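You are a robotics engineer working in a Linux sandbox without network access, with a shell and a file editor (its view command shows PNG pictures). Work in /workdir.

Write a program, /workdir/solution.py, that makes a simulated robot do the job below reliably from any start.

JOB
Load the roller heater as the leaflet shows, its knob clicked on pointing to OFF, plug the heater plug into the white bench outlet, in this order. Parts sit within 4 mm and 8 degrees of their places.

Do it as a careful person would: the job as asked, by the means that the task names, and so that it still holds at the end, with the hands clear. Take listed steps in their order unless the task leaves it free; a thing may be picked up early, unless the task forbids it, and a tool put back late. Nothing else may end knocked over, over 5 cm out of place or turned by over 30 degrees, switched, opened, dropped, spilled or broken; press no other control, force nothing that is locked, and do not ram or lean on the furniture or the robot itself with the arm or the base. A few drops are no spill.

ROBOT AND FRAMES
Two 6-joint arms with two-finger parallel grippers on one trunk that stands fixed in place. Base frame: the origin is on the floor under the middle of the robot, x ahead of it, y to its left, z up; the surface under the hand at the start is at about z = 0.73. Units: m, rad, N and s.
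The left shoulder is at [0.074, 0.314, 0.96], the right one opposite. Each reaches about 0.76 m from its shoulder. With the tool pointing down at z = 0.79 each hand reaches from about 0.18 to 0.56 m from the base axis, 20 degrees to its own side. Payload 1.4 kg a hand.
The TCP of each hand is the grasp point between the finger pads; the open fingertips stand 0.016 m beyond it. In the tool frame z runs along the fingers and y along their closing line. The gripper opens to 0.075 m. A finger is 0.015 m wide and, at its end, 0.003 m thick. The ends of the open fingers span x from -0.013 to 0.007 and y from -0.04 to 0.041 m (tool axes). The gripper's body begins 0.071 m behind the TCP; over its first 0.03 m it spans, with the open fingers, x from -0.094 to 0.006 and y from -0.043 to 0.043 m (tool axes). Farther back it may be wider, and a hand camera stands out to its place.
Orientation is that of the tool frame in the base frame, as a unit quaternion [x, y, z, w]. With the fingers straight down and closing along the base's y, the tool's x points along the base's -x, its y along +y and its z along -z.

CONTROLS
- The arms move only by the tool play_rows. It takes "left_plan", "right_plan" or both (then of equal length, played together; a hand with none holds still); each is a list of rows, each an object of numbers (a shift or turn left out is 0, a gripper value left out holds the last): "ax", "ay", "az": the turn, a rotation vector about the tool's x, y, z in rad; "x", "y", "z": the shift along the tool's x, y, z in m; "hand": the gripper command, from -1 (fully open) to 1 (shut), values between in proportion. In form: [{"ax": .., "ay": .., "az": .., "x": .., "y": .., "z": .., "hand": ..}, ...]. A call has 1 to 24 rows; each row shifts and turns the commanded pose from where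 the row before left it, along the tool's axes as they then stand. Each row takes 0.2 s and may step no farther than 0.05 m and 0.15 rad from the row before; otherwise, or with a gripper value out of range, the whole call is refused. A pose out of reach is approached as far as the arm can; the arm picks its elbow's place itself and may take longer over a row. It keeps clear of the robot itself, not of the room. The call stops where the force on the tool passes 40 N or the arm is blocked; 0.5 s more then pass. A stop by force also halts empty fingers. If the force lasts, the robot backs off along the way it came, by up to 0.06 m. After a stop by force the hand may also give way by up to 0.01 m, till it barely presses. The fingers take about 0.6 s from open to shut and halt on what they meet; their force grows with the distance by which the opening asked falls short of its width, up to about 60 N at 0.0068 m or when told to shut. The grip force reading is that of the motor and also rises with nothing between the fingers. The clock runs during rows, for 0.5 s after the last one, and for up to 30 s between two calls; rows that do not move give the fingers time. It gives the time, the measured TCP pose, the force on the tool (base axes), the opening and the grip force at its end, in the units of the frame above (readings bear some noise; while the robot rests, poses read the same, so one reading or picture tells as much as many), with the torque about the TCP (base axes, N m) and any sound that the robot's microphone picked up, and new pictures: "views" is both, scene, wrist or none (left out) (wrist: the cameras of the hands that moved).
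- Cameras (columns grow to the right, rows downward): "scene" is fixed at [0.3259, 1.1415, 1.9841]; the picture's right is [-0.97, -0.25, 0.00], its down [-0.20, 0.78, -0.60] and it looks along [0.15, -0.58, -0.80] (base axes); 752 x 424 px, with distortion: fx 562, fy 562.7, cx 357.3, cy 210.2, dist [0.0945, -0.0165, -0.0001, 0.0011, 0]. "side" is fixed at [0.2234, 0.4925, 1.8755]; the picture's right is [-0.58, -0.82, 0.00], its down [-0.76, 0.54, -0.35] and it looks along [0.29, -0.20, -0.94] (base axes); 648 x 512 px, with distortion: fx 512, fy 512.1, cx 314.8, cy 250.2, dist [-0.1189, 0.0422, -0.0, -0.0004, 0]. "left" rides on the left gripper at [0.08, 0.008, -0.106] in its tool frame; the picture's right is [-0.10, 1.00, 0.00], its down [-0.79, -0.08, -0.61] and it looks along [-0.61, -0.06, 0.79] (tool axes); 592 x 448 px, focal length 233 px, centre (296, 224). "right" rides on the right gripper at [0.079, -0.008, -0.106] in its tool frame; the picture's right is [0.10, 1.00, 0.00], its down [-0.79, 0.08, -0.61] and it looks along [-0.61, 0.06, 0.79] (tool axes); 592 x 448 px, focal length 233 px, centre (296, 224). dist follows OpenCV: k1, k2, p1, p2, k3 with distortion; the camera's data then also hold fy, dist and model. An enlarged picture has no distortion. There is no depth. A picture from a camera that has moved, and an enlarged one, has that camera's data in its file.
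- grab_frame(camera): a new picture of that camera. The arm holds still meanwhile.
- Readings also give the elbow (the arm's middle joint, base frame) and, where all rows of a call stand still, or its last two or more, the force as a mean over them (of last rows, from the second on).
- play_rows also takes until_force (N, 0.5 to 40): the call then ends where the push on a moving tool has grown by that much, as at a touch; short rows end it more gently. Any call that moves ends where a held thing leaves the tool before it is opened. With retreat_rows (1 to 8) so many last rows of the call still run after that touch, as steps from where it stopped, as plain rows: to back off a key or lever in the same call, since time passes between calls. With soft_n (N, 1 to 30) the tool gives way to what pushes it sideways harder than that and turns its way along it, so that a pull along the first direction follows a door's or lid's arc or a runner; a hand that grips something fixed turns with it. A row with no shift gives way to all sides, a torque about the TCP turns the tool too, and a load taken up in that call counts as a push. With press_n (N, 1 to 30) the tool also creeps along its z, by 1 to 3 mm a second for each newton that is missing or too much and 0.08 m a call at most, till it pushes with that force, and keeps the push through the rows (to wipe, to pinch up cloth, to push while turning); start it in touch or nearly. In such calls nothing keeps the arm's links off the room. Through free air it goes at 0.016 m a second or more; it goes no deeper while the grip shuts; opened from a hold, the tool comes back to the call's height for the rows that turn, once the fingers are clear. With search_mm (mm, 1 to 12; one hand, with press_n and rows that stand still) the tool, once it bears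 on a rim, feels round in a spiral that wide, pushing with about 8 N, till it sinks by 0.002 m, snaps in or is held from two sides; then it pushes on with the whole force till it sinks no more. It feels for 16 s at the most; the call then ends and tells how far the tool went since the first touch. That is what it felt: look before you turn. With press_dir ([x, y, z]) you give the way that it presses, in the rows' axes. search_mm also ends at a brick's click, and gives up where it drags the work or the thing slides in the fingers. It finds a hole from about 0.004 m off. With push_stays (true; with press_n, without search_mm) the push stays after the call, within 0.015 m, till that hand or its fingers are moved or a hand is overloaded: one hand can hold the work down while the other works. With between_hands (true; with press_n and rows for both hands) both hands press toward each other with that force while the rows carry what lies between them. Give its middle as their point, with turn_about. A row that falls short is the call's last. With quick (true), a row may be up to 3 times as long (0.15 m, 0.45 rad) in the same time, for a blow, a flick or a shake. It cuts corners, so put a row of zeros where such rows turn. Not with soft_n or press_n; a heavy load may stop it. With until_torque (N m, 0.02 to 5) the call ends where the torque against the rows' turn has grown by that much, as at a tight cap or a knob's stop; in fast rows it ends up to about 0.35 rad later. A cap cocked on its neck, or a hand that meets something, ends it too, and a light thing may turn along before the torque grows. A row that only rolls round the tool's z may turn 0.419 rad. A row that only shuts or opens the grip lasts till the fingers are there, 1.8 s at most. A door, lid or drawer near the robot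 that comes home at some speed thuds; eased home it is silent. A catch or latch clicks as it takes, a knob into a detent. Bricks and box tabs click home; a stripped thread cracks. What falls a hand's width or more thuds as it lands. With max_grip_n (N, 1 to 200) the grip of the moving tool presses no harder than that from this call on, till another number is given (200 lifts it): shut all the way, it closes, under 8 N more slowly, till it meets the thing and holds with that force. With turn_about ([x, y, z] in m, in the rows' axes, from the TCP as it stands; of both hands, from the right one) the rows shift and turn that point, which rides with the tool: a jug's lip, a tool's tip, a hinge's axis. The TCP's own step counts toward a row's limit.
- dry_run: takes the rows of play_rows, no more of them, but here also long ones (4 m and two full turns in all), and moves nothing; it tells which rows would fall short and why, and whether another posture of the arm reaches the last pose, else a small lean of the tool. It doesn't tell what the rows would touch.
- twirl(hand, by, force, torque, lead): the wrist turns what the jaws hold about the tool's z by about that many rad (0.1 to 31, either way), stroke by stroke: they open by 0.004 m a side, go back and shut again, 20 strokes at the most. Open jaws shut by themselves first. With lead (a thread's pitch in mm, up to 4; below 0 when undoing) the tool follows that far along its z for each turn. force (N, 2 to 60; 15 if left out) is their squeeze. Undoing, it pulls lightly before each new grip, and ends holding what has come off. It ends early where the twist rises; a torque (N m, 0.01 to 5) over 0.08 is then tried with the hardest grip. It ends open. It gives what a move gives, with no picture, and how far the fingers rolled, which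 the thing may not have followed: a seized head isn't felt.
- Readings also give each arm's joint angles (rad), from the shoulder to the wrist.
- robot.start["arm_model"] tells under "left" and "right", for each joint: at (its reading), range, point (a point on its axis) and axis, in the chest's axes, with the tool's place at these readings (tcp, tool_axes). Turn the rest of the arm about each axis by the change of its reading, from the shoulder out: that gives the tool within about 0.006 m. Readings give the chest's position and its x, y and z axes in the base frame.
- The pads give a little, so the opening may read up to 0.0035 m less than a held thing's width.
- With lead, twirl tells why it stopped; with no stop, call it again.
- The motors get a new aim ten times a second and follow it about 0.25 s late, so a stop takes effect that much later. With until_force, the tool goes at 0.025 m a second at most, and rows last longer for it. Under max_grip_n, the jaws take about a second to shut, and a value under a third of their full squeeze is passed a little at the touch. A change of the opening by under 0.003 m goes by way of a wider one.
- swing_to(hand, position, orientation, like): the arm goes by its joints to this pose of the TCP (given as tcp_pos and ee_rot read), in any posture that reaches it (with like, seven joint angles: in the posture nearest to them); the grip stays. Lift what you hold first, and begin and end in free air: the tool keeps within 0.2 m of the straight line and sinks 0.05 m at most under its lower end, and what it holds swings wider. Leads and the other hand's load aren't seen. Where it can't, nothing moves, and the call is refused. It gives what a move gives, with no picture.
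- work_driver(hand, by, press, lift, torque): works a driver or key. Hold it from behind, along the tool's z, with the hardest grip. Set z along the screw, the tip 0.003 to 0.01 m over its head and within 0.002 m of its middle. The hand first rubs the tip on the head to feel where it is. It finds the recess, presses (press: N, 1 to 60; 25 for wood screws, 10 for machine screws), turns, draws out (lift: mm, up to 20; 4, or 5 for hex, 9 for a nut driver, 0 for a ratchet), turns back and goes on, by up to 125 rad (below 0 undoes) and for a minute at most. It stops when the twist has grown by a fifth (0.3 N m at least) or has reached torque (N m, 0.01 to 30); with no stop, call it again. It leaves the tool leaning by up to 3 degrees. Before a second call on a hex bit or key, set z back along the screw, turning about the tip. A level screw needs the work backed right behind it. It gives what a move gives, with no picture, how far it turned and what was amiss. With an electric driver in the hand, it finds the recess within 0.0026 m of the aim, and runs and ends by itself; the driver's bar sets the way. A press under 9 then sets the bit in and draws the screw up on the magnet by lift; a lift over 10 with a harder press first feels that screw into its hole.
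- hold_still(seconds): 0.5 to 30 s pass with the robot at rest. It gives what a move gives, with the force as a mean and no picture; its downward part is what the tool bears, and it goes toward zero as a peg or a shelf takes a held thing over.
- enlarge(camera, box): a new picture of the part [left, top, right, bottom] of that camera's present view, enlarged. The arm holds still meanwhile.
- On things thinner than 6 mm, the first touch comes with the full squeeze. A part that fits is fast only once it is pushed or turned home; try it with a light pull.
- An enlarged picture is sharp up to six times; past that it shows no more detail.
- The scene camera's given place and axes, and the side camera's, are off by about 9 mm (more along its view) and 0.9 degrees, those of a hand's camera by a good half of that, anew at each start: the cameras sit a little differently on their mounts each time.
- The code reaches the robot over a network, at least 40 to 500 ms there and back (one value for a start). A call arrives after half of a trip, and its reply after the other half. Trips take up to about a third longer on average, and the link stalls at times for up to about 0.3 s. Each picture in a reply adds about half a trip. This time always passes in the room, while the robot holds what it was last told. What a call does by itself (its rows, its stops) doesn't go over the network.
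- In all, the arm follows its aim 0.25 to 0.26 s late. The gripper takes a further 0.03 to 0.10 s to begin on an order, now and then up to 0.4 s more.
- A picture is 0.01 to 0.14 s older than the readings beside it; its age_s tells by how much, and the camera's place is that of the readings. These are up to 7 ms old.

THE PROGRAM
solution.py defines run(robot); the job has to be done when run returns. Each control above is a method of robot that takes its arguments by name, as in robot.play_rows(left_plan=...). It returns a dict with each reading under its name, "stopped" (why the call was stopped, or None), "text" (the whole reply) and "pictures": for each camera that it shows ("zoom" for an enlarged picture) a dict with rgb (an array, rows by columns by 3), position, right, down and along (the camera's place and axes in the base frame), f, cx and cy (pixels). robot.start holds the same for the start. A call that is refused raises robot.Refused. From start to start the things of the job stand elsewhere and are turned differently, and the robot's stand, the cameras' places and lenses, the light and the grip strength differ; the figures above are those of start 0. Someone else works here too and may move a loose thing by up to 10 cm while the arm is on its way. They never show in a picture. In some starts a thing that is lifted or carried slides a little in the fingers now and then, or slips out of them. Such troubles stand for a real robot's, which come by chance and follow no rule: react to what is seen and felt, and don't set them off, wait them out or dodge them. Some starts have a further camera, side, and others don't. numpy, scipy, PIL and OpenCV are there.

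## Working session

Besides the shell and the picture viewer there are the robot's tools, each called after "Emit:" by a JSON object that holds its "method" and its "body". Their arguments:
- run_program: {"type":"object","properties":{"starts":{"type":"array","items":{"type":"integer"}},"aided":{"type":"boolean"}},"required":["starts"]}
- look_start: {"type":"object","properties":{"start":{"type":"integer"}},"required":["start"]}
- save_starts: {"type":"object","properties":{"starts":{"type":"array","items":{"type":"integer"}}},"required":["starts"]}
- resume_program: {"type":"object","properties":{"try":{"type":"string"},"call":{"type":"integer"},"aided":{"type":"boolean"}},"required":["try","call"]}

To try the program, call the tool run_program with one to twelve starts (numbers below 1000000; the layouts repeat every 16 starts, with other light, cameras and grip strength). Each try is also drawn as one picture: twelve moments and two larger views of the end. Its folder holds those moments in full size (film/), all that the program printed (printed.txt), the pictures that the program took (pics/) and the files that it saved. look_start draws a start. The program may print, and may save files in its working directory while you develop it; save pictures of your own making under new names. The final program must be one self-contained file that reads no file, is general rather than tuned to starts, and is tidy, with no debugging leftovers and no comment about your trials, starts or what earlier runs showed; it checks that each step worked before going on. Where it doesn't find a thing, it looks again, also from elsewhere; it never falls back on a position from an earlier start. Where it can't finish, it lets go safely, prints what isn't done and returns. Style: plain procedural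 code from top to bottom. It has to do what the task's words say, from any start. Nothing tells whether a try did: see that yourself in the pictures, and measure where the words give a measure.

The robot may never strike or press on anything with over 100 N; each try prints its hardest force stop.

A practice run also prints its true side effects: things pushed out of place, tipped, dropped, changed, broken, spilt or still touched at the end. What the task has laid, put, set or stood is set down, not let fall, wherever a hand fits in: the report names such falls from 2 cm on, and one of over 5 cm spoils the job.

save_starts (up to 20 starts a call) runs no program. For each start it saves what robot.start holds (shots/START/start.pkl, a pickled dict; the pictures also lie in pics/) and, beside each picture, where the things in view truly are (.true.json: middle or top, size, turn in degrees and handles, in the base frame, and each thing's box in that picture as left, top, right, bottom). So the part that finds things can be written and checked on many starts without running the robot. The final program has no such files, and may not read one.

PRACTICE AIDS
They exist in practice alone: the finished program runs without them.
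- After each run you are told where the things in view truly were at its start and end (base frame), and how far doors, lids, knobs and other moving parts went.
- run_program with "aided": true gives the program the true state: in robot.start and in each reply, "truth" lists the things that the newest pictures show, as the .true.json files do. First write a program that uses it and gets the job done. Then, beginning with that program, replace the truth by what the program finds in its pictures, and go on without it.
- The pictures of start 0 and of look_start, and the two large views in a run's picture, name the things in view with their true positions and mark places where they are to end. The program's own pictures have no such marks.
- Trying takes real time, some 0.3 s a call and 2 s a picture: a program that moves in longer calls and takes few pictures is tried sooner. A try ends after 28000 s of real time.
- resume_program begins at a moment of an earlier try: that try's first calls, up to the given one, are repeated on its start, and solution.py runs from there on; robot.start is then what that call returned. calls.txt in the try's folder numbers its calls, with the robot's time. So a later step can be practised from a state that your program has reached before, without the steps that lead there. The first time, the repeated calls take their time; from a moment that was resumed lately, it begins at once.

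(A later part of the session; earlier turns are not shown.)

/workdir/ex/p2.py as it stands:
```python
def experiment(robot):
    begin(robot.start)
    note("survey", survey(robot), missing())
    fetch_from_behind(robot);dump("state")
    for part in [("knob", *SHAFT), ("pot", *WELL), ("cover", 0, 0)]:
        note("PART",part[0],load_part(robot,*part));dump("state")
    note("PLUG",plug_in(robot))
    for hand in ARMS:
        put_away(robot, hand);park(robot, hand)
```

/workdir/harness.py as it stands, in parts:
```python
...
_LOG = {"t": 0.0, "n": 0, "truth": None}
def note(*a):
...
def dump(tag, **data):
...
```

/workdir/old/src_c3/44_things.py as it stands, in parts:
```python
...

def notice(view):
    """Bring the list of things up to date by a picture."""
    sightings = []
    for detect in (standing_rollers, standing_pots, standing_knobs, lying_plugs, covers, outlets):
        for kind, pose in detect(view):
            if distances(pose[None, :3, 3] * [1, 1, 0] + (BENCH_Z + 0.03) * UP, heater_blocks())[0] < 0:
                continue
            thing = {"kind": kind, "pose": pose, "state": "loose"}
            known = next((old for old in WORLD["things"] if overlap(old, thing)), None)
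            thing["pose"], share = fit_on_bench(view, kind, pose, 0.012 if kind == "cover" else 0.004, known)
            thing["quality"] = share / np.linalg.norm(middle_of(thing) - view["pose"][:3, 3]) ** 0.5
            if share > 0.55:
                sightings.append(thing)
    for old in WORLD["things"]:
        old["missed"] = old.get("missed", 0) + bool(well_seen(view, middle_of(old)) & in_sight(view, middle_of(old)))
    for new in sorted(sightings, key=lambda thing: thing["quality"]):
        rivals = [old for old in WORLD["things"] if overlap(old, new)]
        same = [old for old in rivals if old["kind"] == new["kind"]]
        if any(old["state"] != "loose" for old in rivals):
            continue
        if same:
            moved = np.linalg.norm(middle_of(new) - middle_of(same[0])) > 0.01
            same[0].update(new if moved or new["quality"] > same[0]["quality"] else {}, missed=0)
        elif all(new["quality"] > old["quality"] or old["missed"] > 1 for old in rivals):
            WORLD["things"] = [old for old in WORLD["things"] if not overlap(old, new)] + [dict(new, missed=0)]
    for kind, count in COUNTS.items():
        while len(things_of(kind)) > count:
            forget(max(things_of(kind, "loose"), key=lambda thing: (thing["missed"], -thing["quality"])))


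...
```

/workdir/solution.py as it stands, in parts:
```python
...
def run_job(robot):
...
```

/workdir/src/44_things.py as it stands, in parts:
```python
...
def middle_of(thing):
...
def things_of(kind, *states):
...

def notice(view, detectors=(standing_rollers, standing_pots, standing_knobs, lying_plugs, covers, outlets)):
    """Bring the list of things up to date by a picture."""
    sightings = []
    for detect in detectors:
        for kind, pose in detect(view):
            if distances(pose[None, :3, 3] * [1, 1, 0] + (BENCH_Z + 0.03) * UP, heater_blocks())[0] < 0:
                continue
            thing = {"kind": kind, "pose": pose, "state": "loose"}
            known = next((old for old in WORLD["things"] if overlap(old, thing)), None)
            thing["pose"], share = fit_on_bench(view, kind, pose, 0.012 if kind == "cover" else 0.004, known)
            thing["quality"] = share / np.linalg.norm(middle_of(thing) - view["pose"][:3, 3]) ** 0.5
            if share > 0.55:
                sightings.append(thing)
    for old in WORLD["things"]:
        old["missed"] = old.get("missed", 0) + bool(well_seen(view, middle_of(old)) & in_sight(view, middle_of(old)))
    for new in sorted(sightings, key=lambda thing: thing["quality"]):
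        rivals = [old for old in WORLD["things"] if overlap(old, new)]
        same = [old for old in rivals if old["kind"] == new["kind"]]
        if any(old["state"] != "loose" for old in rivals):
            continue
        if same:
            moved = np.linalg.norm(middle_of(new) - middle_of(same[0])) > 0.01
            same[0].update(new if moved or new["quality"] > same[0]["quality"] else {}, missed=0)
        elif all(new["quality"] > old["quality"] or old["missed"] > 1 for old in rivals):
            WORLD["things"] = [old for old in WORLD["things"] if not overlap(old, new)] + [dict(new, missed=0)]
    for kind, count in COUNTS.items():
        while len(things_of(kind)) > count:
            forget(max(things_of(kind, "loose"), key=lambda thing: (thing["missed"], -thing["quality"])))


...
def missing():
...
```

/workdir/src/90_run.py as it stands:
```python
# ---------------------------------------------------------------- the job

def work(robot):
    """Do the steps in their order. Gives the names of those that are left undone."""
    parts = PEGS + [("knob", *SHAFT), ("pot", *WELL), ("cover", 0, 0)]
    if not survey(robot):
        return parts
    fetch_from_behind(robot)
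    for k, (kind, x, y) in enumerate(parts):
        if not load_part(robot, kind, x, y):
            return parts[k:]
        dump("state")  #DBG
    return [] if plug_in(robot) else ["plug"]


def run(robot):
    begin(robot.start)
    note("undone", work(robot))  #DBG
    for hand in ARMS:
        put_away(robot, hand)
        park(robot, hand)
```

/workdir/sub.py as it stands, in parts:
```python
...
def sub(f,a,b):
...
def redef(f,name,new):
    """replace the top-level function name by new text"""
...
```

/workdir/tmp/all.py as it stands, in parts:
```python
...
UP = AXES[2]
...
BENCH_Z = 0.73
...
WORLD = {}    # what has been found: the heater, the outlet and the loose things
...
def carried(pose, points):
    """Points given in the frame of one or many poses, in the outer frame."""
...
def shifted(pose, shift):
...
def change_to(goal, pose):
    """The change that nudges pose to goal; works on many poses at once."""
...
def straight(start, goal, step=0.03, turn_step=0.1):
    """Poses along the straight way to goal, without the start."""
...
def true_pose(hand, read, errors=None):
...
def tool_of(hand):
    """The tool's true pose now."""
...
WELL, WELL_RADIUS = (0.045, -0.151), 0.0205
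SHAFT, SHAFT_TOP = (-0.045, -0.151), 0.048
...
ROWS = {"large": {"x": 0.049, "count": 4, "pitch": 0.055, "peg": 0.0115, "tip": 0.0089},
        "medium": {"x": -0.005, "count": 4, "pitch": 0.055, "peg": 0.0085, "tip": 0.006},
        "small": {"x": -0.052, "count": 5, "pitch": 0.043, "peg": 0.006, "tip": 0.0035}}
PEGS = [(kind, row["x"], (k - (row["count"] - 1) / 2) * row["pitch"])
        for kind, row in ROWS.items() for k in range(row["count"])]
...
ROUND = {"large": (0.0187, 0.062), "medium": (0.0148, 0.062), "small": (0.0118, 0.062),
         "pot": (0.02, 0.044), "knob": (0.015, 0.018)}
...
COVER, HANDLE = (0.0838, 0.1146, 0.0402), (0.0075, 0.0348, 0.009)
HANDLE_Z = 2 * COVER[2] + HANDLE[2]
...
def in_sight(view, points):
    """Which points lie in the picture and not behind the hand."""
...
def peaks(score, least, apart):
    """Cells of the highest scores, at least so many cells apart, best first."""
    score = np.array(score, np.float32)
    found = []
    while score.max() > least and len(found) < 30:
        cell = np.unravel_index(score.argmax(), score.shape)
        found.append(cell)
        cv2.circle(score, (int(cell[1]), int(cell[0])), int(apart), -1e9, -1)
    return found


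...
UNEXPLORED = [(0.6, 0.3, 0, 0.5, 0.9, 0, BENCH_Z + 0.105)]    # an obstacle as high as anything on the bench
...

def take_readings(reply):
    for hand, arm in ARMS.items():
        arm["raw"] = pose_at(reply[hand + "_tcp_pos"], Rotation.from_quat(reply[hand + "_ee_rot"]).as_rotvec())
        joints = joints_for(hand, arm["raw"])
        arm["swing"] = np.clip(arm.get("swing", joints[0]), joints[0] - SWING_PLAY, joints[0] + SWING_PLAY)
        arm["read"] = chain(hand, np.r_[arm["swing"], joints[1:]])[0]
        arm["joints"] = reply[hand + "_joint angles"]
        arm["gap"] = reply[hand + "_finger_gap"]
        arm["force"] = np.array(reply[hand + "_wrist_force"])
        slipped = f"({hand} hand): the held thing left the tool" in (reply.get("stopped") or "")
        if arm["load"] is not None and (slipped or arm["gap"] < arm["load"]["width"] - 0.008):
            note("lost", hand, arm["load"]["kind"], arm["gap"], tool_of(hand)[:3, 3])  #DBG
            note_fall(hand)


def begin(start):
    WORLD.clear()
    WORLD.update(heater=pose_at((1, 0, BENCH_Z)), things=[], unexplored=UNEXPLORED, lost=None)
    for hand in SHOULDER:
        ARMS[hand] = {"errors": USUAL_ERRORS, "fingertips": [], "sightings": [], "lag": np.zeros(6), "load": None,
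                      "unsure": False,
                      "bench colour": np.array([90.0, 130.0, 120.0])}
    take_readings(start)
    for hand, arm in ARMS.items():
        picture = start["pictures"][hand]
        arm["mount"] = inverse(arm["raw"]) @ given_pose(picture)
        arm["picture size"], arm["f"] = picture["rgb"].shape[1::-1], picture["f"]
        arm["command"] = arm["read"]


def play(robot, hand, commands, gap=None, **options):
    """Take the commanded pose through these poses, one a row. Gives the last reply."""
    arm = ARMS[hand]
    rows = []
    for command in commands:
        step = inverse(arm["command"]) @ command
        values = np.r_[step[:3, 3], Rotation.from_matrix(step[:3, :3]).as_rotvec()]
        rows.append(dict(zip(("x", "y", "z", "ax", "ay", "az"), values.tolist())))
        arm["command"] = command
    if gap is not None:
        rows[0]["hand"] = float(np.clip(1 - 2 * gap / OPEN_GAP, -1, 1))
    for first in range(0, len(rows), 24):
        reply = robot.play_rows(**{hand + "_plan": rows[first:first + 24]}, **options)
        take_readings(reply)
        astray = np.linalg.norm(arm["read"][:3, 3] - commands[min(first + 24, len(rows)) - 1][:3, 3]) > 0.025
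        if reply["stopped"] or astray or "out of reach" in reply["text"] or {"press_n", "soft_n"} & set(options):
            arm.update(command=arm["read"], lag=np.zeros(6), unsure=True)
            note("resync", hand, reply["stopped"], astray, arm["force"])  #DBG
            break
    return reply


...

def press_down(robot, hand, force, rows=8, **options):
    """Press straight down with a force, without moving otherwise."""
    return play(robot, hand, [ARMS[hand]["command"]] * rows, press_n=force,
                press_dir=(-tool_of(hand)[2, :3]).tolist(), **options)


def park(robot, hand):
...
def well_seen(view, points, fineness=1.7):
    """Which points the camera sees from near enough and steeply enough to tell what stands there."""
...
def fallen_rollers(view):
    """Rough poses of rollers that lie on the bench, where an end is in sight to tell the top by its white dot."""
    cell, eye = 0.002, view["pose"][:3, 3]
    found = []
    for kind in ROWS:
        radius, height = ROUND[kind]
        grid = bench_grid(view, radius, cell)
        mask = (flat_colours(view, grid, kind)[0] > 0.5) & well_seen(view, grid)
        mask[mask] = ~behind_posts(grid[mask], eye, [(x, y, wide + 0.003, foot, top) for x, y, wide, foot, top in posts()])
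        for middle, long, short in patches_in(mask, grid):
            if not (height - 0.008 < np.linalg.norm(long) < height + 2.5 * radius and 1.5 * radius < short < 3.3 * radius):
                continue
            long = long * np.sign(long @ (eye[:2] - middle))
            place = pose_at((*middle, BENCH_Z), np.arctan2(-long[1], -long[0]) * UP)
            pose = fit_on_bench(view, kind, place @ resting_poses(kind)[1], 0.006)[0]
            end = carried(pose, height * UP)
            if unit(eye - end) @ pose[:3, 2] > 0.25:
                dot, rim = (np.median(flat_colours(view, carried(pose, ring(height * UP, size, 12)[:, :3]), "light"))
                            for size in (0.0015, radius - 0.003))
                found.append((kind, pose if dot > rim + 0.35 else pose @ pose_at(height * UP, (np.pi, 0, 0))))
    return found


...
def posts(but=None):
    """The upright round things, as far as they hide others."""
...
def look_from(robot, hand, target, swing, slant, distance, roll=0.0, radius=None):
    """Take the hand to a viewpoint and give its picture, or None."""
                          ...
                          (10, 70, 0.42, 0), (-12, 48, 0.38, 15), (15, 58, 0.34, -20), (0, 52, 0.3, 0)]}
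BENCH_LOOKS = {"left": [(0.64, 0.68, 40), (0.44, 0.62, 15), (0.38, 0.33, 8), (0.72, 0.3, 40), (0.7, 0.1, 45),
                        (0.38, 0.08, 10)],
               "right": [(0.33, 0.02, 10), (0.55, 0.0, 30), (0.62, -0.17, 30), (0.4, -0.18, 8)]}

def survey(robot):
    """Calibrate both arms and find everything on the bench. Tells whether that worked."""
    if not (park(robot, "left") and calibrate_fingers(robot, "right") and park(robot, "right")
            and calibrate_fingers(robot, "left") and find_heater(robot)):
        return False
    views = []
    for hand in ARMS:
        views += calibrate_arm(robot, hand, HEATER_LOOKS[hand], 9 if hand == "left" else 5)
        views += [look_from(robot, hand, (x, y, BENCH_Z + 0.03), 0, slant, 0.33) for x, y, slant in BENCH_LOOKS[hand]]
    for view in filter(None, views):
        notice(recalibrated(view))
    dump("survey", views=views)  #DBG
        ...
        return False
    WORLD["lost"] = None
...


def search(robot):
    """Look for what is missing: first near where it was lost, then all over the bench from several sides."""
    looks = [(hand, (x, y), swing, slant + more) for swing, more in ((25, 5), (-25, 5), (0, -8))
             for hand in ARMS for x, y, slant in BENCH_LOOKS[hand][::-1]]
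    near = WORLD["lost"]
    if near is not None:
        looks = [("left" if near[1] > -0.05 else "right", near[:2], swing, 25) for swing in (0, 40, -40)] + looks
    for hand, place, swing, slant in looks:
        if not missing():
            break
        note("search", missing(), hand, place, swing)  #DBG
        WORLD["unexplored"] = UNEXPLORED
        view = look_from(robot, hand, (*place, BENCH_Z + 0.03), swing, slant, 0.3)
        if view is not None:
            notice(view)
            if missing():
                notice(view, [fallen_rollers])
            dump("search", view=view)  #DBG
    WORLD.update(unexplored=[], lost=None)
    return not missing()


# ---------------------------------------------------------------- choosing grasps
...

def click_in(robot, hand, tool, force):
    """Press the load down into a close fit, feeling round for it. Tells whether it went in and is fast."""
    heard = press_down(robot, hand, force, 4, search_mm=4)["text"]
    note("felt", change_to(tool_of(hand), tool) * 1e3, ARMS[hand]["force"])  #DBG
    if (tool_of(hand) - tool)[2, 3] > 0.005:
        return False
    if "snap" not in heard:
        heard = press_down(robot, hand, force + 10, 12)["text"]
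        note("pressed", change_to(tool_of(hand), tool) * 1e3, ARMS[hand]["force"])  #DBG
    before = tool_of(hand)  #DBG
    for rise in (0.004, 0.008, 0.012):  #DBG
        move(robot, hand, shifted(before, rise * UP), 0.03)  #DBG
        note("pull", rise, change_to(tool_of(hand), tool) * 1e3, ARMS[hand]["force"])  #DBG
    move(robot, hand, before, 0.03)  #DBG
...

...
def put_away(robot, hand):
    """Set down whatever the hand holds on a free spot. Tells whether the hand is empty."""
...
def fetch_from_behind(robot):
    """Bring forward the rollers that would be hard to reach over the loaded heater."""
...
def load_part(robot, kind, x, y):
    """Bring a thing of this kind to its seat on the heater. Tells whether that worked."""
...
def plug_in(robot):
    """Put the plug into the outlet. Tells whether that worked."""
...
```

View /workdir/tmp/a.png

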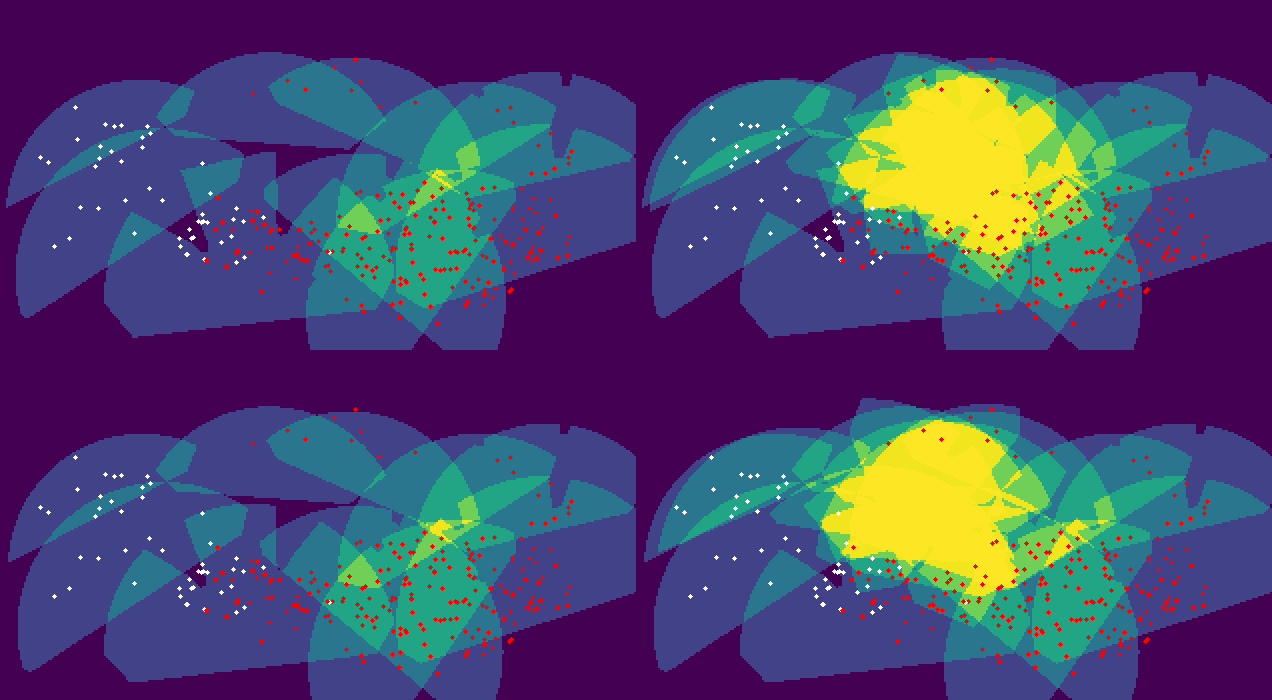

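```bash
cd /workdir; python - <<'E'
s=open('t22.py').read()
a=s.index('LOOKS={');b=s.index('ims=[]')
s=s[:a]+'''LOOKS={"left": [(0.68, 0.7, 48,.26), (0.46, 0.66, 15,.33), (0.46,0.45,15,.3),(0.34, 0.33, 8,.3), (0.8, 0.33, 55,.24), (0.79, 0.08, 55,.24),(0.38, 0.08, 10,.33)],
 "right": [(0.33, 0.02, 10,.33), (0.66, -0.02, 45,.26), (0.7, -0.22, 45,.26), (0.42, -0.22, 8,.33)]}
'''+s[b:]
open('t22.py','w').write(s)
E
python t22.py | head -11
```

```text
left 0.68 0.7 [0.493 0.575 0.941] 45.999999999999986
left 0.46 0.66 [0.354 0.56  1.055] 21.000000000000036
left 0.46 0.45 [0.393 0.421 1.05 ] 9.000000000000023
left 0.34 0.33 [0.303 0.323 1.056] 6.000000000000026
left 0.8 0.33 [0.558 0.317 0.934] 41.00000000000001
left 0.79 0.08 [0.557 0.147 0.935] 45.00000000000001
left 0.38 0.08 [0.298 0.132 1.074] 12.000000000000016
right 0.33 0.02 [ 0.266 -0.056  1.065] 12.000000000000016
right 0.66 -0.02 [ 0.46  -0.114  0.979] 26.999999999999996
right 0.7 -0.22 [ 0.502 -0.245  0.958] 27.000000000000025
right 0.42 -0.22 [ 0.355 -0.235  1.074] 6.000000000000147
```

View /workdir/tmp/a.png

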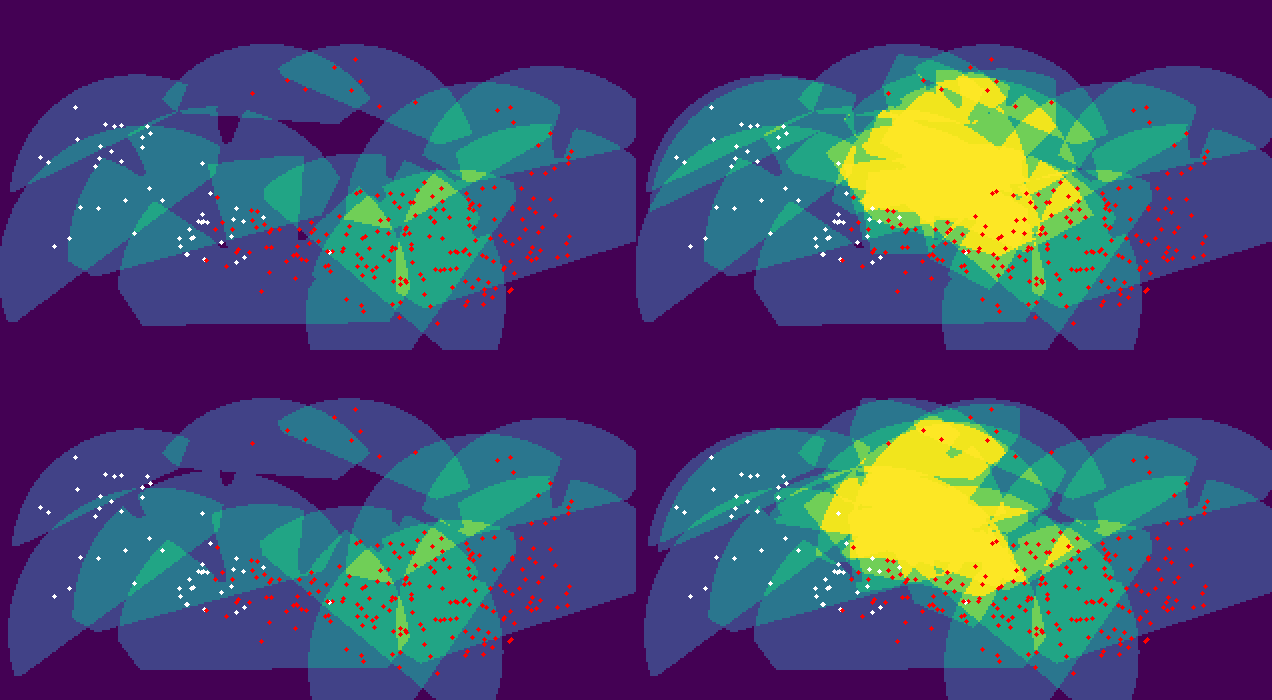

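```bash
cd /workdir; grep -h -o "heard: [^|]*" runs/01[5-8]*/log.txt | sort | uniq -c; grep -B1 -A6 "felt" runs/017*/log.txt | cut -c1-420 | tail -22; grep -B3 "felt" runs/018_start8/log.txt | cut -c1-420; tail -5 runs/018_start8/calls.txt | cut -c1-300
```

```text
      1 heard: pop
      3 heard: snap
      4 heard: snap 
      1 heard: thud 
 975.8 #453 c4 resync left None True [-3.1  1.7 11.5]
 975.8 #453 c4 felt [ 2.57 -2.73 -5.96  6.83 14.39 -5.28] [-3.1  1.7 11.5]
 977.3 #455 c4 load 0.3519 [ 0.36  0.01 -0.54 -2.51 14.09  2.19] 27.0
 977.3 #455 c4 Traceback (most recent call last):
  File "solution.py", line 1844, in run
    try: experiment(_Spy(robot))
         ~~~~~~~~~~^^^^^^^^^^^^^
  File "solution.py", line 1840, in experiment
 199.9 #94 c53 settle left 0 [ 0.61  0.18 -2.83 -1.19  4.36 -1.73]
 203.6 #95 c53   text: the left tool went since the first touch: [-0.0006, 0.0003, -0.0006] | stopped in row 4 (left hand): it sank and bears again, or is held from two sides; the commanded pose is now the measured one
 203.6 #95 c53 resync left stopped in row 4 (left hand): it sank and bears again, or is held from two sides; the commanded pose is now the measured one False [ 1.  -1.2  0.8]
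 203.6 #95 c53 felt [ 0.04 -0.04 -0.76  2.98 -3.02  0.58] [ 1.  -1.2  0.8]
--
 390.9 #197 c68 settle left 2 [-0.56 -0.51 -1.54  0.23 -1.8  -0.7 ]
 401.9 #198 c68   text: the left tool went since the first touch: [0.0008, -0.0002, -0.0066]
 401.9 #198 c68 resync left None True [-2.9  0.9 10.9]
 401.9 #198 c68 felt [ 1.56 -1.35 -0.53  4.14 29.11 -7.93] [-2.9  0.9 10.9]
194 386.2 s enlarge
195 387.7 s play_rows
196 389.3 s play_rows
197 390.9 s play_rows
198 401.9 s play_rows
```

```bash
cd /workdir; cat sub.py; cp -r src old/src_c4; python - <<'E'
from sub import *
redef('60','click_in','''def click_in(robot, hand, tool, force):
    """Press the load down into a close fit, feeling round for it. Tells whether it clicked home."""
    WORLD["clicked"] = False
    reply = play(robot, hand, [ARMS[hand]["command"]] * 4, press_n=force, press_dir=(-tool_of(hand)[2, :3]).tolist(),
                 search_mm=4)
    note("felt", change_to(tool_of(hand), tool) * 1e3, ARMS[hand]["force"])  #DBG
    for push in (15, 25):
        if not WORLD["clicked"] and (tool_of(hand) - tool)[2, 3] < 0.008:
            reply = push_down(robot, hand, push)
    if not reply["stopped"]:
        push_down(robot, hand, 1)    # only a stop takes the push off again
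    return WORLD["clicked"]
''')
redef('35','press_down','''def push_down(robot, hand, force):
    """Aim ever lower till the push on what the tool touches has grown by this force."""
    command = ARMS[hand]["command"]
    reply = play(robot, hand, straight(command, shifted(command, -0.07 * UP), 0.005), until_force=force)
    note("pushed", force, change_to(tool_of(hand), true_pose(hand, command)) * 1e3, ARMS[hand]["force"])  #DBG
    return reply
''')
sub('35','''def take_readings(reply):
''','''def take_readings(reply):
    heard = reply["text"].partition("heard:")[2].partition("\\n")[0]
    if "snap" in heard or "pop" in heard:
        WORLD["clicked"] = heard.rfind("snap") > heard.rfind("pop")
''')
sub('35','''or {"press_n", "soft_n"} & set(options):''','''or "press_n" in options:''')
sub('35','''unexplored=UNEXPLORED, lost=None)''','''unexplored=UNEXPLORED, lost=None, clicked=False)''')
sub('35','''                      "unsure": False,
                      "bench colour"''','''                      "unsure": False, "bench colour"''')
sub('45','''BENCH_LOOKS = {"left": [(0.64, 0.68, 40), (0.44, 0.62, 15), (0.38, 0.33, 8), (0.72, 0.3, 40), (0.7, 0.1, 45),
                        (0.38, 0.08, 10)],
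               "right": [(0.33, 0.02, 10), (0.55, 0.0, 30), (0.62, -0.17, 30), (0.4, -0.18, 8)]}''',
'''BENCH_LOOKS = {"left": [(0.68, 0.7, 48, 0.26), (0.46, 0.66, 15, 0.33), (0.46, 0.45, 15, 0.3), (0.34, 0.33, 8, 0.3),
                        (0.8, 0.33, 55, 0.24), (0.79, 0.08, 55, 0.24), (0.38, 0.08, 10, 0.33)],
               "right": [(0.33, 0.02, 10, 0.33), (0.66, -0.02, 45, 0.26), (0.7, -0.22, 45, 0.26), (0.42, -0.22, 8, 0.33)]}''')
sub('45','''        views += [look_from(robot, hand, (x, y, BENCH_Z + 0.03), 0, slant, 0.33) for x, y, slant in BENCH_LOOKS[hand]]''',
'''        views += [look_from(robot, hand, (x, y, BENCH_Z + 0.03), 0, slant, distance)
                  for x, y, slant, distance in BENCH_LOOKS[hand]]''')
redef('45','search','''def search(robot):
    """Look for what is missing: first near where it was lost, then all over the bench from several sides."""
    near = WORLD["lost"]
    looks = [(hand, (x, y), swing, slant + more, distance) for swing, more in ((25, 5), (-25, 5), (0, -8))
             for hand in ARMS for x, y, slant, distance in BENCH_LOOKS[hand][::-1]]
    if near is not None:
        hand = "left" if near[1] > -0.05 else "right"
        looks = [(hand, near[:2], swing, 25, 0.28) for swing in (0, 40, -40)] + looks
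    for hand, place, swing, slant, distance in looks:
        if not missing():
            break
        note("search", missing(), hand, place, swing)  #DBG
        WORLD["unexplored"] = UNEXPLORED
        view = look_from(robot, hand, (*place, BENCH_Z + 0.03), swing, slant, distance)
        if view is not None:
            notice(view)
            if missing() and (near is not None or swing <= 0):
                add_sightings(view, [fallen_rollers])
            dump("search", view=view)  #DBG
    WORLD.update(unexplored=[], lost=None)
    return not missing()
''')
s=open('src/44_things.py').read()
a=s.index('def notice(');b=s.index('    sightings = []')
s=s[:a]+'''def notice(view):
    """Bring the list of things up to date by a picture."""
    for old in WORLD["things"]:
        old["missed"] += bool(well_seen(view, middle_of(old)) & in_sight(view, middle_of(old)))
    add_sightings(view, [standing_rollers, standing_pots, standing_knobs, lying_plugs, covers, outlets])


def add_sightings(view, detectors):
'''+s[b:]
s=s.replace('''    for old in WORLD["things"]:
        old["missed"] = old.get("missed", 0) + bool(well_seen(view, middle_of(old)) & in_sight(view, middle_of(old)))
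''','')
open('src/44_things.py','w').write(s)
sub('42','''    found = []
    for kind in ROWS:
        radius, height = ROUND[kind]''','''    hiding = posts() + [(*carried(cover["pose"], (0, y, 0))[:2], HANDLE[0] + 0.002, cover["pose"][2, 3] + 2 * COVER[2],
                         cover["pose"][2, 3] + HANDLE_Z + HANDLE[2])
                        for cover in things_of("cover") for y in np.linspace(-HANDLE[1], HANDLE[1], 9)]
    found = []
    for kind in ROWS:
        radius, height = ROUND[kind]''')
sub('42','''for x, y, wide, foot, top in posts()])''','''for x, y, wide, foot, top in hiding])''')
open('src/90_run.py','w').write('''# ---------------------------------------------------------------- the job

def work(robot, steps):
    """Do the steps in their order, taking each off the list once it is done."""
    if not survey(robot):
        return
    fetch_from_behind(robot)
    while steps:
        kind, *place = steps[0]
        if not (plug_in(robot) if kind == "plug" else load_part(robot, kind, *place)):
            return
        steps.pop(0)
        dump("state")  #DBG


def run(robot):
    steps = PEGS + [("knob", *SHAFT), ("pot", *WELL), ("cover", 0, 0), ("plug",)]
    begin(robot.start)
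    try:
        work(robot, steps)
    except robot.Refused as refusal:
        print("The robot refused a call:", refusal)
    for hand in ARMS:
        if not put_away(robot, hand):
            print(f"The {hand} hand found no place for what it holds.")
        park(robot, hand)
    names = [f"{kind} roller" if kind in ROWS else kind for kind, *_ in steps]
    print("Not in place: " + ", ".join(names) if names else "The heater is loaded and plugged in.")
''')
open('ex/full.py','w').write('''def experiment(robot):
    run_job(robot)
    note(sorted(_LOG["reply"]))
''')
E
python build.py ex/full.py; grep -n "press_down" src/*
```

```text
import glob
def _f(f): return glob.glob('/workdir/src/'+f+'*')[0] if '/' not in f else f
def sub(f,a,b):
    f=_f(f);s=open(f).read();assert s.count(a)==1,(f,a,s.count(a));open(f,'w').write(s.replace(a,b))
def redef(f,name,new):
    """replace the top-level function name by new text"""
    import re
    f=_f(f);s=open(f).read();m=re.search(r'^def '+name+r'\(.*?(?=^\S|\Z)',s,re.S|re.M);assert m,name
    open(f,'w').write(s[:m.start()]+(new.strip('\n')+'\n\n\n' if new.strip() else '')+s[m.end():])
```

Emit:
{"method": "run_program", "body": {"starts": [14,9,13,5]}}

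```text
start 14: the program ran to its end; ended at 514 s after 251 calls; force stops 0; side effects: none; picture: runs/019_start14/film.png
truly, at the start (base frame, m): large heated roller middle [0.449, -0.087, 0.761], turned -82.0 degrees; large heated roller middle [0.399, 0.068, 0.761], turned -102.0 degrees; large heated roller middle [0.441, 0.253, 0.761], turned -166.0 degrees; large heated roller middle [0.481, -0.173, 0.761], turned -21.0 degrees; medium heated roller middle [0.388, -0.284, 0.761], turned 45.0 degrees; medium heated roller middle [0.363, -0.062, 0.761], turned 136.0 degrees; medium heated roller middle [0.32, -0.17, 0.761], turned -4.0 degrees; medium heated roller middle [0.781, 0.141, 0.761], turned 104.0 degrees; small heated roller middle [0.395, -0.209, 0.761], turned 153.0 degrees; small heated roller middle [0.495, 0.062, 0.761], turned -77.0 degrees; small heated roller middle [0.598, -0.291, 0.761], turned 57.0 degrees; small heated roller middle [0.388, -0.113, 0.761], turned -109.0 degrees; small heated roller middle [0.402, 0.164, 0.761], turned -126.0 degrees; roller pin pot middle [0.457, 0.365, 0.752], turned 82.0 degrees; clear roller cover middle [0.605, 0.566, 0.779], turned -127.0 degrees; heat knob middle [0.44, 0.474, 0.739], turned 53.0 degrees
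truly, at the end (base frame, m): large heated roller middle [0.648, 0.265, 0.803], turned -43.0 degrees; large heated roller middle [0.638, 0.212, 0.803], turned -93.0 degrees; large heated roller middle [0.628, 0.157, 0.803], turned -167.0 degrees; large heated roller middle [0.658, 0.319, 0.803], turned 18.0 degrees; medium heated roller middle [0.596, 0.275, 0.803], turned 103.0 degrees; medium heated roller middle [0.576, 0.167, 0.803], turned 174.0 degrees; medium heated roller middle [0.585, 0.221, 0.803], turned 35.0 degrees; medium heated roller middle [0.805, 0.146, 0.744], turned 128.0 degrees; small heated roller middle [0.395, -0.209, 0.761], turned 153.0 degrees; small heated roller middle [0.495, 0.062, 0.761], turned -77.0 degrees; small heated roller middle [0.598, -0.291, 0.761], turned 57.0 degrees; small heated roller middle [0.388, -0.113, 0.761], turned -109.0 degrees; small heated roller middle [0.402, 0.164, 0.761], turned -126.0 degrees; roller pin pot middle [0.457, 0.365, 0.752], turned 82.0 degrees; clear roller cover middle [0.605, 0.566, 0.779], turned -127.0 degrees; heat knob middle [0.44, 0.474, 0.739], turned 53.0 degrees
Not in place: medium roller, small roller, small roller, small roller, small roller, small roller, knob, pot, cover, plug

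start 9: the program ran to its end; ended at 1130 s after 645 calls; force stops 0; side effects: none; picture: runs/019_start9/film.png
truly, at the start (base frame, m): large heated roller middle [0.385, -0.202, 0.761], turned -176.0 degrees; large heated roller middle [0.407, 0.258, 0.761], turned 107.0 degrees; large heated roller middle [0.39, 0.137, 0.761], turned 101.0 degrees; large heated roller middle [0.552, -0.24, 0.761], turned 48.0 degrees; medium heated roller middle [0.488, -0.107, 0.761], turned -125.0 degrees; medium heated roller middle [0.458, 0.091, 0.761], turned -80.0 degrees; medium heated roller middle [0.367, 0.201, 0.761], turned -149.0 degrees; medium heated roller middle [0.301, 0.158, 0.761], turned -40.0 degrees; small heated roller middle [0.311, 0.003, 0.761], turned -125.0 degrees; small heated roller middle [0.32, -0.118, 0.761], turned 42.0 degrees; small heated roller middle [0.337, 0.065, 0.761], turned -20.0 degrees; small heated roller middle [0.433, 0.034, 0.761], turned 56.0 degrees; small heated roller middle [0.429, -0.149, 0.761], turned -97.0 degrees; roller pin pot middle [0.375, 0.378, 0.752], turned 123.0 degrees; clear roller cover middle [0.597, 0.629, 0.779], turned 48.0 degrees; heat knob middle [0.426, 0.464, 0.739], turned 140.0 degrees
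truly, at the end (base frame, m): large heated roller middle [0.613, 0.3, 0.803], turned -86.0 degrees; large heated roller middle [0.593, 0.192, 0.803], turned 86.0 degrees; large heated roller middle [0.603, 0.247, 0.803], turned 111.0 degrees; large heated roller middle [0.623, 0.355, 0.803], turned 167.0 degrees; medium heated roller middle [0.57, 0.364, 0.803], turned -95.0 degrees; medium heated roller middle [0.56, 0.31, 0.803], turned -10.0 degrees; medium heated roller middle [0.54, 0.202, 0.803], turned -142.0 degrees; medium heated roller middle [0.55, 0.256, 0.803], turned 10.0 degrees; small heated roller middle [0.509, 0.291, 0.803], turned -95.0 degrees; small heated roller middle [0.517, 0.334, 0.803], turned 84.0 degrees; small heated roller middle [0.494, 0.207, 0.803], turned 10.0 degrees; small heated roller middle [0.501, 0.25, 0.803], turned 100.0 degrees; small heated roller middle [0.525, 0.376, 0.803], turned -56.0 degrees; roller pin pot middle [0.577, 0.125, 0.774], turned 153.0 degrees; clear roller cover middle [0.56, 0.282, 0.815], turned 80.0 degrees; heat knob middle [0.488, 0.142, 0.775], turned -104.0 degrees
Not in place: plug

start 13: the program ran to its end; ended at 784 s after 357 calls; force stops 0; side effects: hr knob is still touched; picture: runs/019_start13/film.png
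truly, at the start (base frame, m): large heated roller middle [0.398, -0.228, 0.761], turned 25.0 degrees; large heated roller middle [0.277, 0.124, 0.761], turned 84.0 degrees; large heated roller middle [0.368, 0.398, 0.761], turned 83.0 degrees; large heated roller middle [0.324, -0.054, 0.761], turned 33.0 degrees; medium heated roller middle [0.346, 0.102, 0.761], turned 68.0 degrees; medium heated roller middle [0.351, 0.01, 0.761], turned -66.0 degrees; medium heated roller middle [0.254, -0.023, 0.761], turned 68.0 degrees; medium heated roller middle [0.318, 0.328, 0.761], turned 161.0 degrees; small heated roller middle [0.44, 0.042, 0.761], turned 75.0 degrees; small heated roller middle [0.397, -0.06, 0.761], turned 16.0 degrees; small heated roller middle [0.318, -0.168, 0.761], turned -160.0 degrees; small heated roller middle [0.295, 0.051, 0.761], turned -148.0 degrees; small heated roller middle [0.523, -0.19, 0.761], turned -30.0 degrees; roller pin pot middle [0.391, 0.48, 0.752], turned -175.0 degrees; clear roller cover middle [0.577, 0.608, 0.779], turned -100.0 degrees; heat knob middle [0.407, 0.743, 0.739], turned -56.0 degrees
truly, at the end (base frame, m): large heated roller middle [0.587, 0.39, 0.803], turned 135.0 degrees; large heated roller middle [0.568, 0.282, 0.803], turned -175.0 degrees; large heated roller middle [0.558, 0.227, 0.803], turned 54.0 degrees; large heated roller middle [0.578, 0.336, 0.803], turned 155.0 degrees; medium heated roller middle [0.515, 0.292, 0.803], turned 90.0 degrees; medium heated roller middle [0.524, 0.346, 0.803], turned -25.0 degrees; medium heated roller middle [0.535, 0.4, 0.803], turned 138.0 degrees; medium heated roller middle [0.505, 0.237, 0.803], turned -168.0 degrees; small heated roller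 middle [0.458, 0.243, 0.803], turned 97.0 degrees; small heated roller middle [0.473, 0.327, 0.803], turned 58.0 degrees; small heated roller middle [0.481, 0.369, 0.803], turned -100.0 degrees; small heated roller middle [0.466, 0.285, 0.803], turned -108.0 degrees; small heated roller middle [0.489, 0.412, 0.803], turned -18.0 degrees; roller pin pot middle [0.391, 0.48, 0.752], turned -175.0 degrees; clear roller cover middle [0.577, 0.608, 0.779], turned -100.0 degrees; heat knob middle [0.268, 0.512, 0.969], turned -72.0 degrees
The left hand found no place for what it holds.
Not in place: knob, pot, cover, plug

start 5: the program ran to its end; ended at 1037 s after 572 calls; force stops 0; side effects: none; picture: runs/019_start5/film.png
truly, at the start (base frame, m): large heated roller middle [0.381, 0.25, 0.761], turned -34.0 degrees; large heated roller middle [0.412, -0.173, 0.761], turned -62.0 degrees; large heated roller middle [0.719, 0.15, 0.761], turned -103.0 degrees; large heated roller middle [0.362, -0.049, 0.761], turned -24.0 degrees; medium heated roller middle [0.494, 0.031, 0.761], turned -172.0 degrees; medium heated roller middle [0.44, 0.309, 0.761], turned -7.0 degrees; medium heated roller middle [0.289, 0.129, 0.761], turned -162.0 degrees; medium heated roller middle [0.4, 0.028, 0.761], turned -22.0 degrees; small heated roller middle [0.394, 0.352, 0.761], turned 170.0 degrees; small heated roller middle [0.47, -0.259, 0.761], turned 161.0 degrees; small heated roller middle [0.357, 0.19, 0.761], turned 43.0 degrees; small heated roller middle [0.321, -0.172, 0.761], turned -38.0 degrees; small heated roller middle [0.564, -0.257, 0.761], turned -40.0 degrees; roller pin pot middle [0.498, 0.527, 0.752], turned 145.0 degrees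; clear roller cover middle [0.607, 0.651, 0.779], turned 132.0 degrees; heat knob middle [0.454, 0.449, 0.739], turned -20.0 degrees
truly, at the end (base frame, m): large heated roller middle [0.593, 0.192, 0.803], turned -22.0 degrees; large heated roller middle [0.613, 0.301, 0.803], turned -27.0 degrees; large heated roller middle [0.622, 0.355, 0.803], turned -120.0 degrees; large heated roller middle [0.603, 0.247, 0.803], turned 9.0 degrees; medium heated roller middle [0.57, 0.364, 0.803], turned -150.0 degrees; medium heated roller middle [0.54, 0.202, 0.803], turned -14.0 degrees; medium heated roller middle [0.55, 0.256, 0.803], turned -110.0 degrees; medium heated roller middle [0.56, 0.311, 0.803], turned 10.0 degrees; small heated roller middle [0.494, 0.207, 0.803], turned 153.0 degrees; small heated roller middle [0.517, 0.334, 0.803], turned -156.0 degrees; small heated roller middle [0.501, 0.249, 0.803], turned 46.0 degrees; small heated roller middle [0.508, 0.292, 0.803], turned 18.0 degrees; small heated roller middle [0.524, 0.376, 0.803], turned 26.0 degrees; roller pin pot middle [0.577, 0.125, 0.774], turned 127.0 degrees; clear roller cover middle [0.56, 0.282, 0.815], turned 80.0 degrees; heat knob middle [0.488, 0.142, 0.775], turned -98.0 degrees
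Not in place: plug
```

```bash
cd /workdir; for s in 9 5; do echo == $s; awk '/approach right plug/{f=1} f' runs/019_start$s/log.txt | cut -c1-260 | grep -v "settle\|renew" | head -48; done; tail -2 runs/019_start5/log.txt
```

```text
== 9
 825.7 #466 c96 approach right plug [ 548.51 -154.15  743.45] -0.2939 44.987
 836.1 #470 c97 hover 0.9 [ 0.46 -2.88 -0.46]
 841.7 #473 c97 grip 25.3 25.6 [ 1.4  -0.25  1.99 -4.08 -6.96 -2.9 ]
 841.7 #473 c97 meeting 0.1134 [0.53 0.01 0.95] [ 0.07  0.97 -0.24]
 852.9 #477 c97 load 0.8361 [-0.24  0.13 -1.56 -2.9  11.64  6.43] 25.3
 860.8 #481 c97 crept 0.0022
 862.0 #483 c97 crept 0.0022
 863.2 #485 c97 crept 0.0021
 864.3 #486 c97 over 0.6531 [ 0.65 -1.14 -0.31  0.94  8.8  -3.28]
 867.0 #489 c97 crept 0.0022
 868.1 #491 c97 crept 0.0021
 869.3 #493 c97 crept 0.0021
 870.5 #494 c97 over 0.6226 [ 0.42 -1.3  -0.4  -0.03 10.36 -5.02]
 876.9 #498 c98 taken right 27.2 [-0.4 -0.6 -1.2] [ 2.8 -0.3  0.3]
 900.5 #507 c98 load 0.8 [-1.06 -0.4  -0.72  3.75 31.95 -9.34] 27.3
 900.5 #507 c98 outlet 0.8763 [ 1.12  3.37 -0.27 -1.51  1.96 11.04]
 914.9 #510 c98   text: the left tool went since the first touch: [0.0006, -0.0003, -0.0081] | heard: snap
 914.9 #510 c98 resync left None True [-2.3  2.   9.8]
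 914.9 #510 c98 felt [  0.63  -0.8   -3.56   8.59  10.2  -11.02] [-2.3  2.   9.8]
 915.8 #511 c98   text: stopped in row 2 (left hand): the force on the tool changed by as much as was asked; the commanded pose now lies on the row's line, as far along as the tool got
 915.8 #511 c98 resync left stopped in row 2 (left hand): the force on the tool changed by as much as was asked; the commanded pose now lies on the row's line, as far along as the tool got True [0.  0.5 0.6]
 915.8 #511 c98 pushed 1 [ 0.4  -0.91  2.76 -5.82 -2.31  0.22] [0.  0.5 0.6]
 920.1 #515 c98 outlet 0.3636 [-0.58  5.24  0.95  0.11  0.54  7.91]
 923.8 #519 c98 outlet 0.3 [-0.03  1.64  2.43 -0.03  0.23  6.11]
 926.8 #522 c99 outlet 0.3091 [ 2.16  2.03  0.6  -1.12  0.74  9.23]
 926.8 #522 c99 search ['plug'] left [ 0.58 -0.03] 0
 930.5 #525 c99 search ['plug'] left [ 0.58 -0.03] 40
 935.0 #528 c100 search ['plug'] left [ 0.58 -0.03] -40
 941.0 #531 c100 crept 0.0022
 942.2 #533 c100 crept 0.0021
 943.4 #535 c100 crept 0.0021
 944.6 #536 c101 search ['plug'] left (0.38, 0.08) 25
 949.9 #539 c101 search ['plug'] left (0.79, 0.08) 25
 954.7 #542 c102 search ['plug'] left (0.8, 0.33) 25
 958.8 #545 c103 search ['plug'] left (0.34, 0.33) 25
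 964.5 #548 c103 search ['plug'] left (0.46, 0.45) 25
 968.3 #551 c104 search ['plug'] left (0.46, 0.66) 25
 972.3 #554 c104 search ['plug'] left (0.68, 0.7) 25
 976.8 #557 c104 crept 0.002
 977.9 #559 c105 search ['plug'] right (0.42, -0.22) 25
 987.4 #563 c106 search ['plug'] right (0.7, -0.22) 25
 991.7 #566 c106 search ['plug'] right (0.66, -0.02) 25
 995.6 #569 c107 search ['plug'] right (0.33, 0.02) 25
1001.0 #572 c108 search ['plug'] left (0.38, 0.08) -25
1013.0 #576 c108 search ['plug'] left (0.79, 0.08) -25
1018.2 #579 c109 search ['plug'] left (0.8, 0.33) -25
1022.3 #582 c110 search ['plug'] left (0.34, 0.33) -25
1027.9 #585 c110 search ['plug'] left (0.46, 0.45) -25
== 5
 737.1 #410 c95 approach right plug [ 587.56 -121.32  743.26] -0.2925 44.9984
 747.7 #414 c96 hover 0.87 [-0.86 -1.19 -2.45]
 747.7 #414 c96 approach right plug [ 586.7  -122.51  740.8 ] -0.6735 44.9757
 750.8 #417 c96 hover 0.89 [0.57 0.22 0.29]
 758.2 #421 c96 grip 25.3 25.6 [  1.61  -0.57   0.89  -3.74 -10.83  -5.88]
 758.2 #421 c97 meeting 0.1291 [0.48 0.02 0.9 ] [ 0.08  0.99 -0.12]
 769.2 #425 c97 load 0.7647 [ -1.5    0.31   0.26 -15.18  57.76   2.25] 25.3
 777.2 #429 c97 over 0.4231 [-1.31 -3.47  0.93  1.34 -6.39  2.79]
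 780.3 #432 c97 crept 0.002
 781.6 #434 c98 over 0.4138 [-1.41 -4.89  0.23 -1.17  1.52 -3.05]
 788.3 #438 c98 taken right 27.8 [-1.  -0.3 -1. ] [-0.2  1.2  1.1]
 811.8 #447 c98 load 0.8333 [ -3.52  -0.75  -0.45  16.19   9.82 -18.69] 27.4
 811.8 #447 c98 outlet 0.9192 [ 0.58  2.98  0.65 -1.14  0.48  7.28]
 829.1 #452 c98   text: the left tool went since the first touch: [0.0005, -0.0003, -0.0103] | heard: snap
 829.1 #452 c98 resync left None True [-3.4  2.2  8.9]
 829.1 #452 c98 felt [ 0.88 -1.37 -3.98  3.69 18.13  0.64] [-3.4  2.2  8.9]
 830.0 #453 c98   text: stopped in row 1 (left hand): the force on the tool changed by as much as was asked; the commanded pose now lies on the row's line, as far along as the tool got
 830.0 #453 c98 resync left stopped in row 1 (left hand): the force on the tool changed by as much as was asked; the commanded pose now lies on the row's line, as far along as the tool got True [-0.8  0.5  1.2]
 830.0 #453 c98 pushed 1 [ 0.62 -0.33  3.15 -1.21 -3.41 -0.66] [-0.8  0.5  1.2]
 834.5 #457 c98 outlet 0.3455 [ 0.12  3.77  1.49 -1.38  0.73 -3.42]
 838.3 #461 c99 outlet 0.3909 [-0.92  2.72  1.01 -0.9   0.15 -7.91]
 841.5 #464 c99 outlet 0.3727 [ 0.43  3.88  0.82 -1.42  1.5   2.69]
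 841.5 #464 c99 search ['plug'] left [ 0.59 -0.  ] 0
 845.3 #467 c99 search ['plug'] left [ 0.59 -0.  ] 40
 849.9 #470 c100 search ['plug'] left [ 0.59 -0.  ] -40
 856.2 #473 c101 search ['plug'] left (0.38, 0.08) 25
 861.8 #476 c101 search ['plug'] left (0.79, 0.08) 25
 867.2 #479 c102 search ['plug'] left (0.8, 0.33) 25
 871.4 #482 c103 search ['plug'] left (0.34, 0.33) 25
 877.0 #485 c103 search ['plug'] left (0.46, 0.45) 25
 880.8 #488 c104 search ['plug'] left (0.46, 0.66) 25
 884.9 #491 c104 search ['plug'] left (0.68, 0.7) 25
 889.2 #494 c105 search ['plug'] right (0.42, -0.22) 25
 898.7 #498 c105 search ['plug'] right (0.7, -0.22) 25
 903.2 #501 c106 search ['plug'] right (0.66, -0.02) 25
 907.5 #504 c107 search ['plug'] right (0.33, 0.02) 25
 911.5 #505 c107 search ['plug'] left (0.38, 0.08) -25
 923.0 #509 c107 search ['plug'] left (0.79, 0.08) -25
 928.5 #512 c108 search ['plug'] left (0.8, 0.33) -25
 932.8 #515 c109 search ['plug'] left (0.34, 0.33) -25
 938.3 #518 c109 search ['plug'] left (0.46, 0.45) -25
 942.1 #521 c110 search ['plug'] left (0.46, 0.66) -25
 946.5 #524 c110 search ['plug'] left (0.68, 0.7) -25
 950.4 #527 c111 search ['plug'] right (0.42, -0.22) -25
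 959.0 #531 c111 search ['plug'] right (0.7, -0.22) -25
 963.5 #534 c112 search ['plug'] right (0.66, -0.02) -25
 967.6 #537 c112 search ['plug'] right (0.33, 0.02) -25
 971.4 #538 c112 search ['plug'] left (0.38, 0.08) 0
1036.9 #572 c119 ['chest axes', 'chest position', 'left_ee_rot', 'left_elbow', 'left_finger_gap', 'left_grasp_force', 'left_joint angles', 'left_moment', 'left_tcp_pos', 'left_wrist_force', 'pictures', "right joints allow a turn about the tool's z of", 'right_ee_rot', 'right_elbow', 'right_finger_gap', 'right_grasp_force', 'right_joint angles', 'right_moment', 'right_tcp_pos', 'right_wrist_force', 'stopped', 'text', 'time_s']
1036.9 #572 c119 end
```

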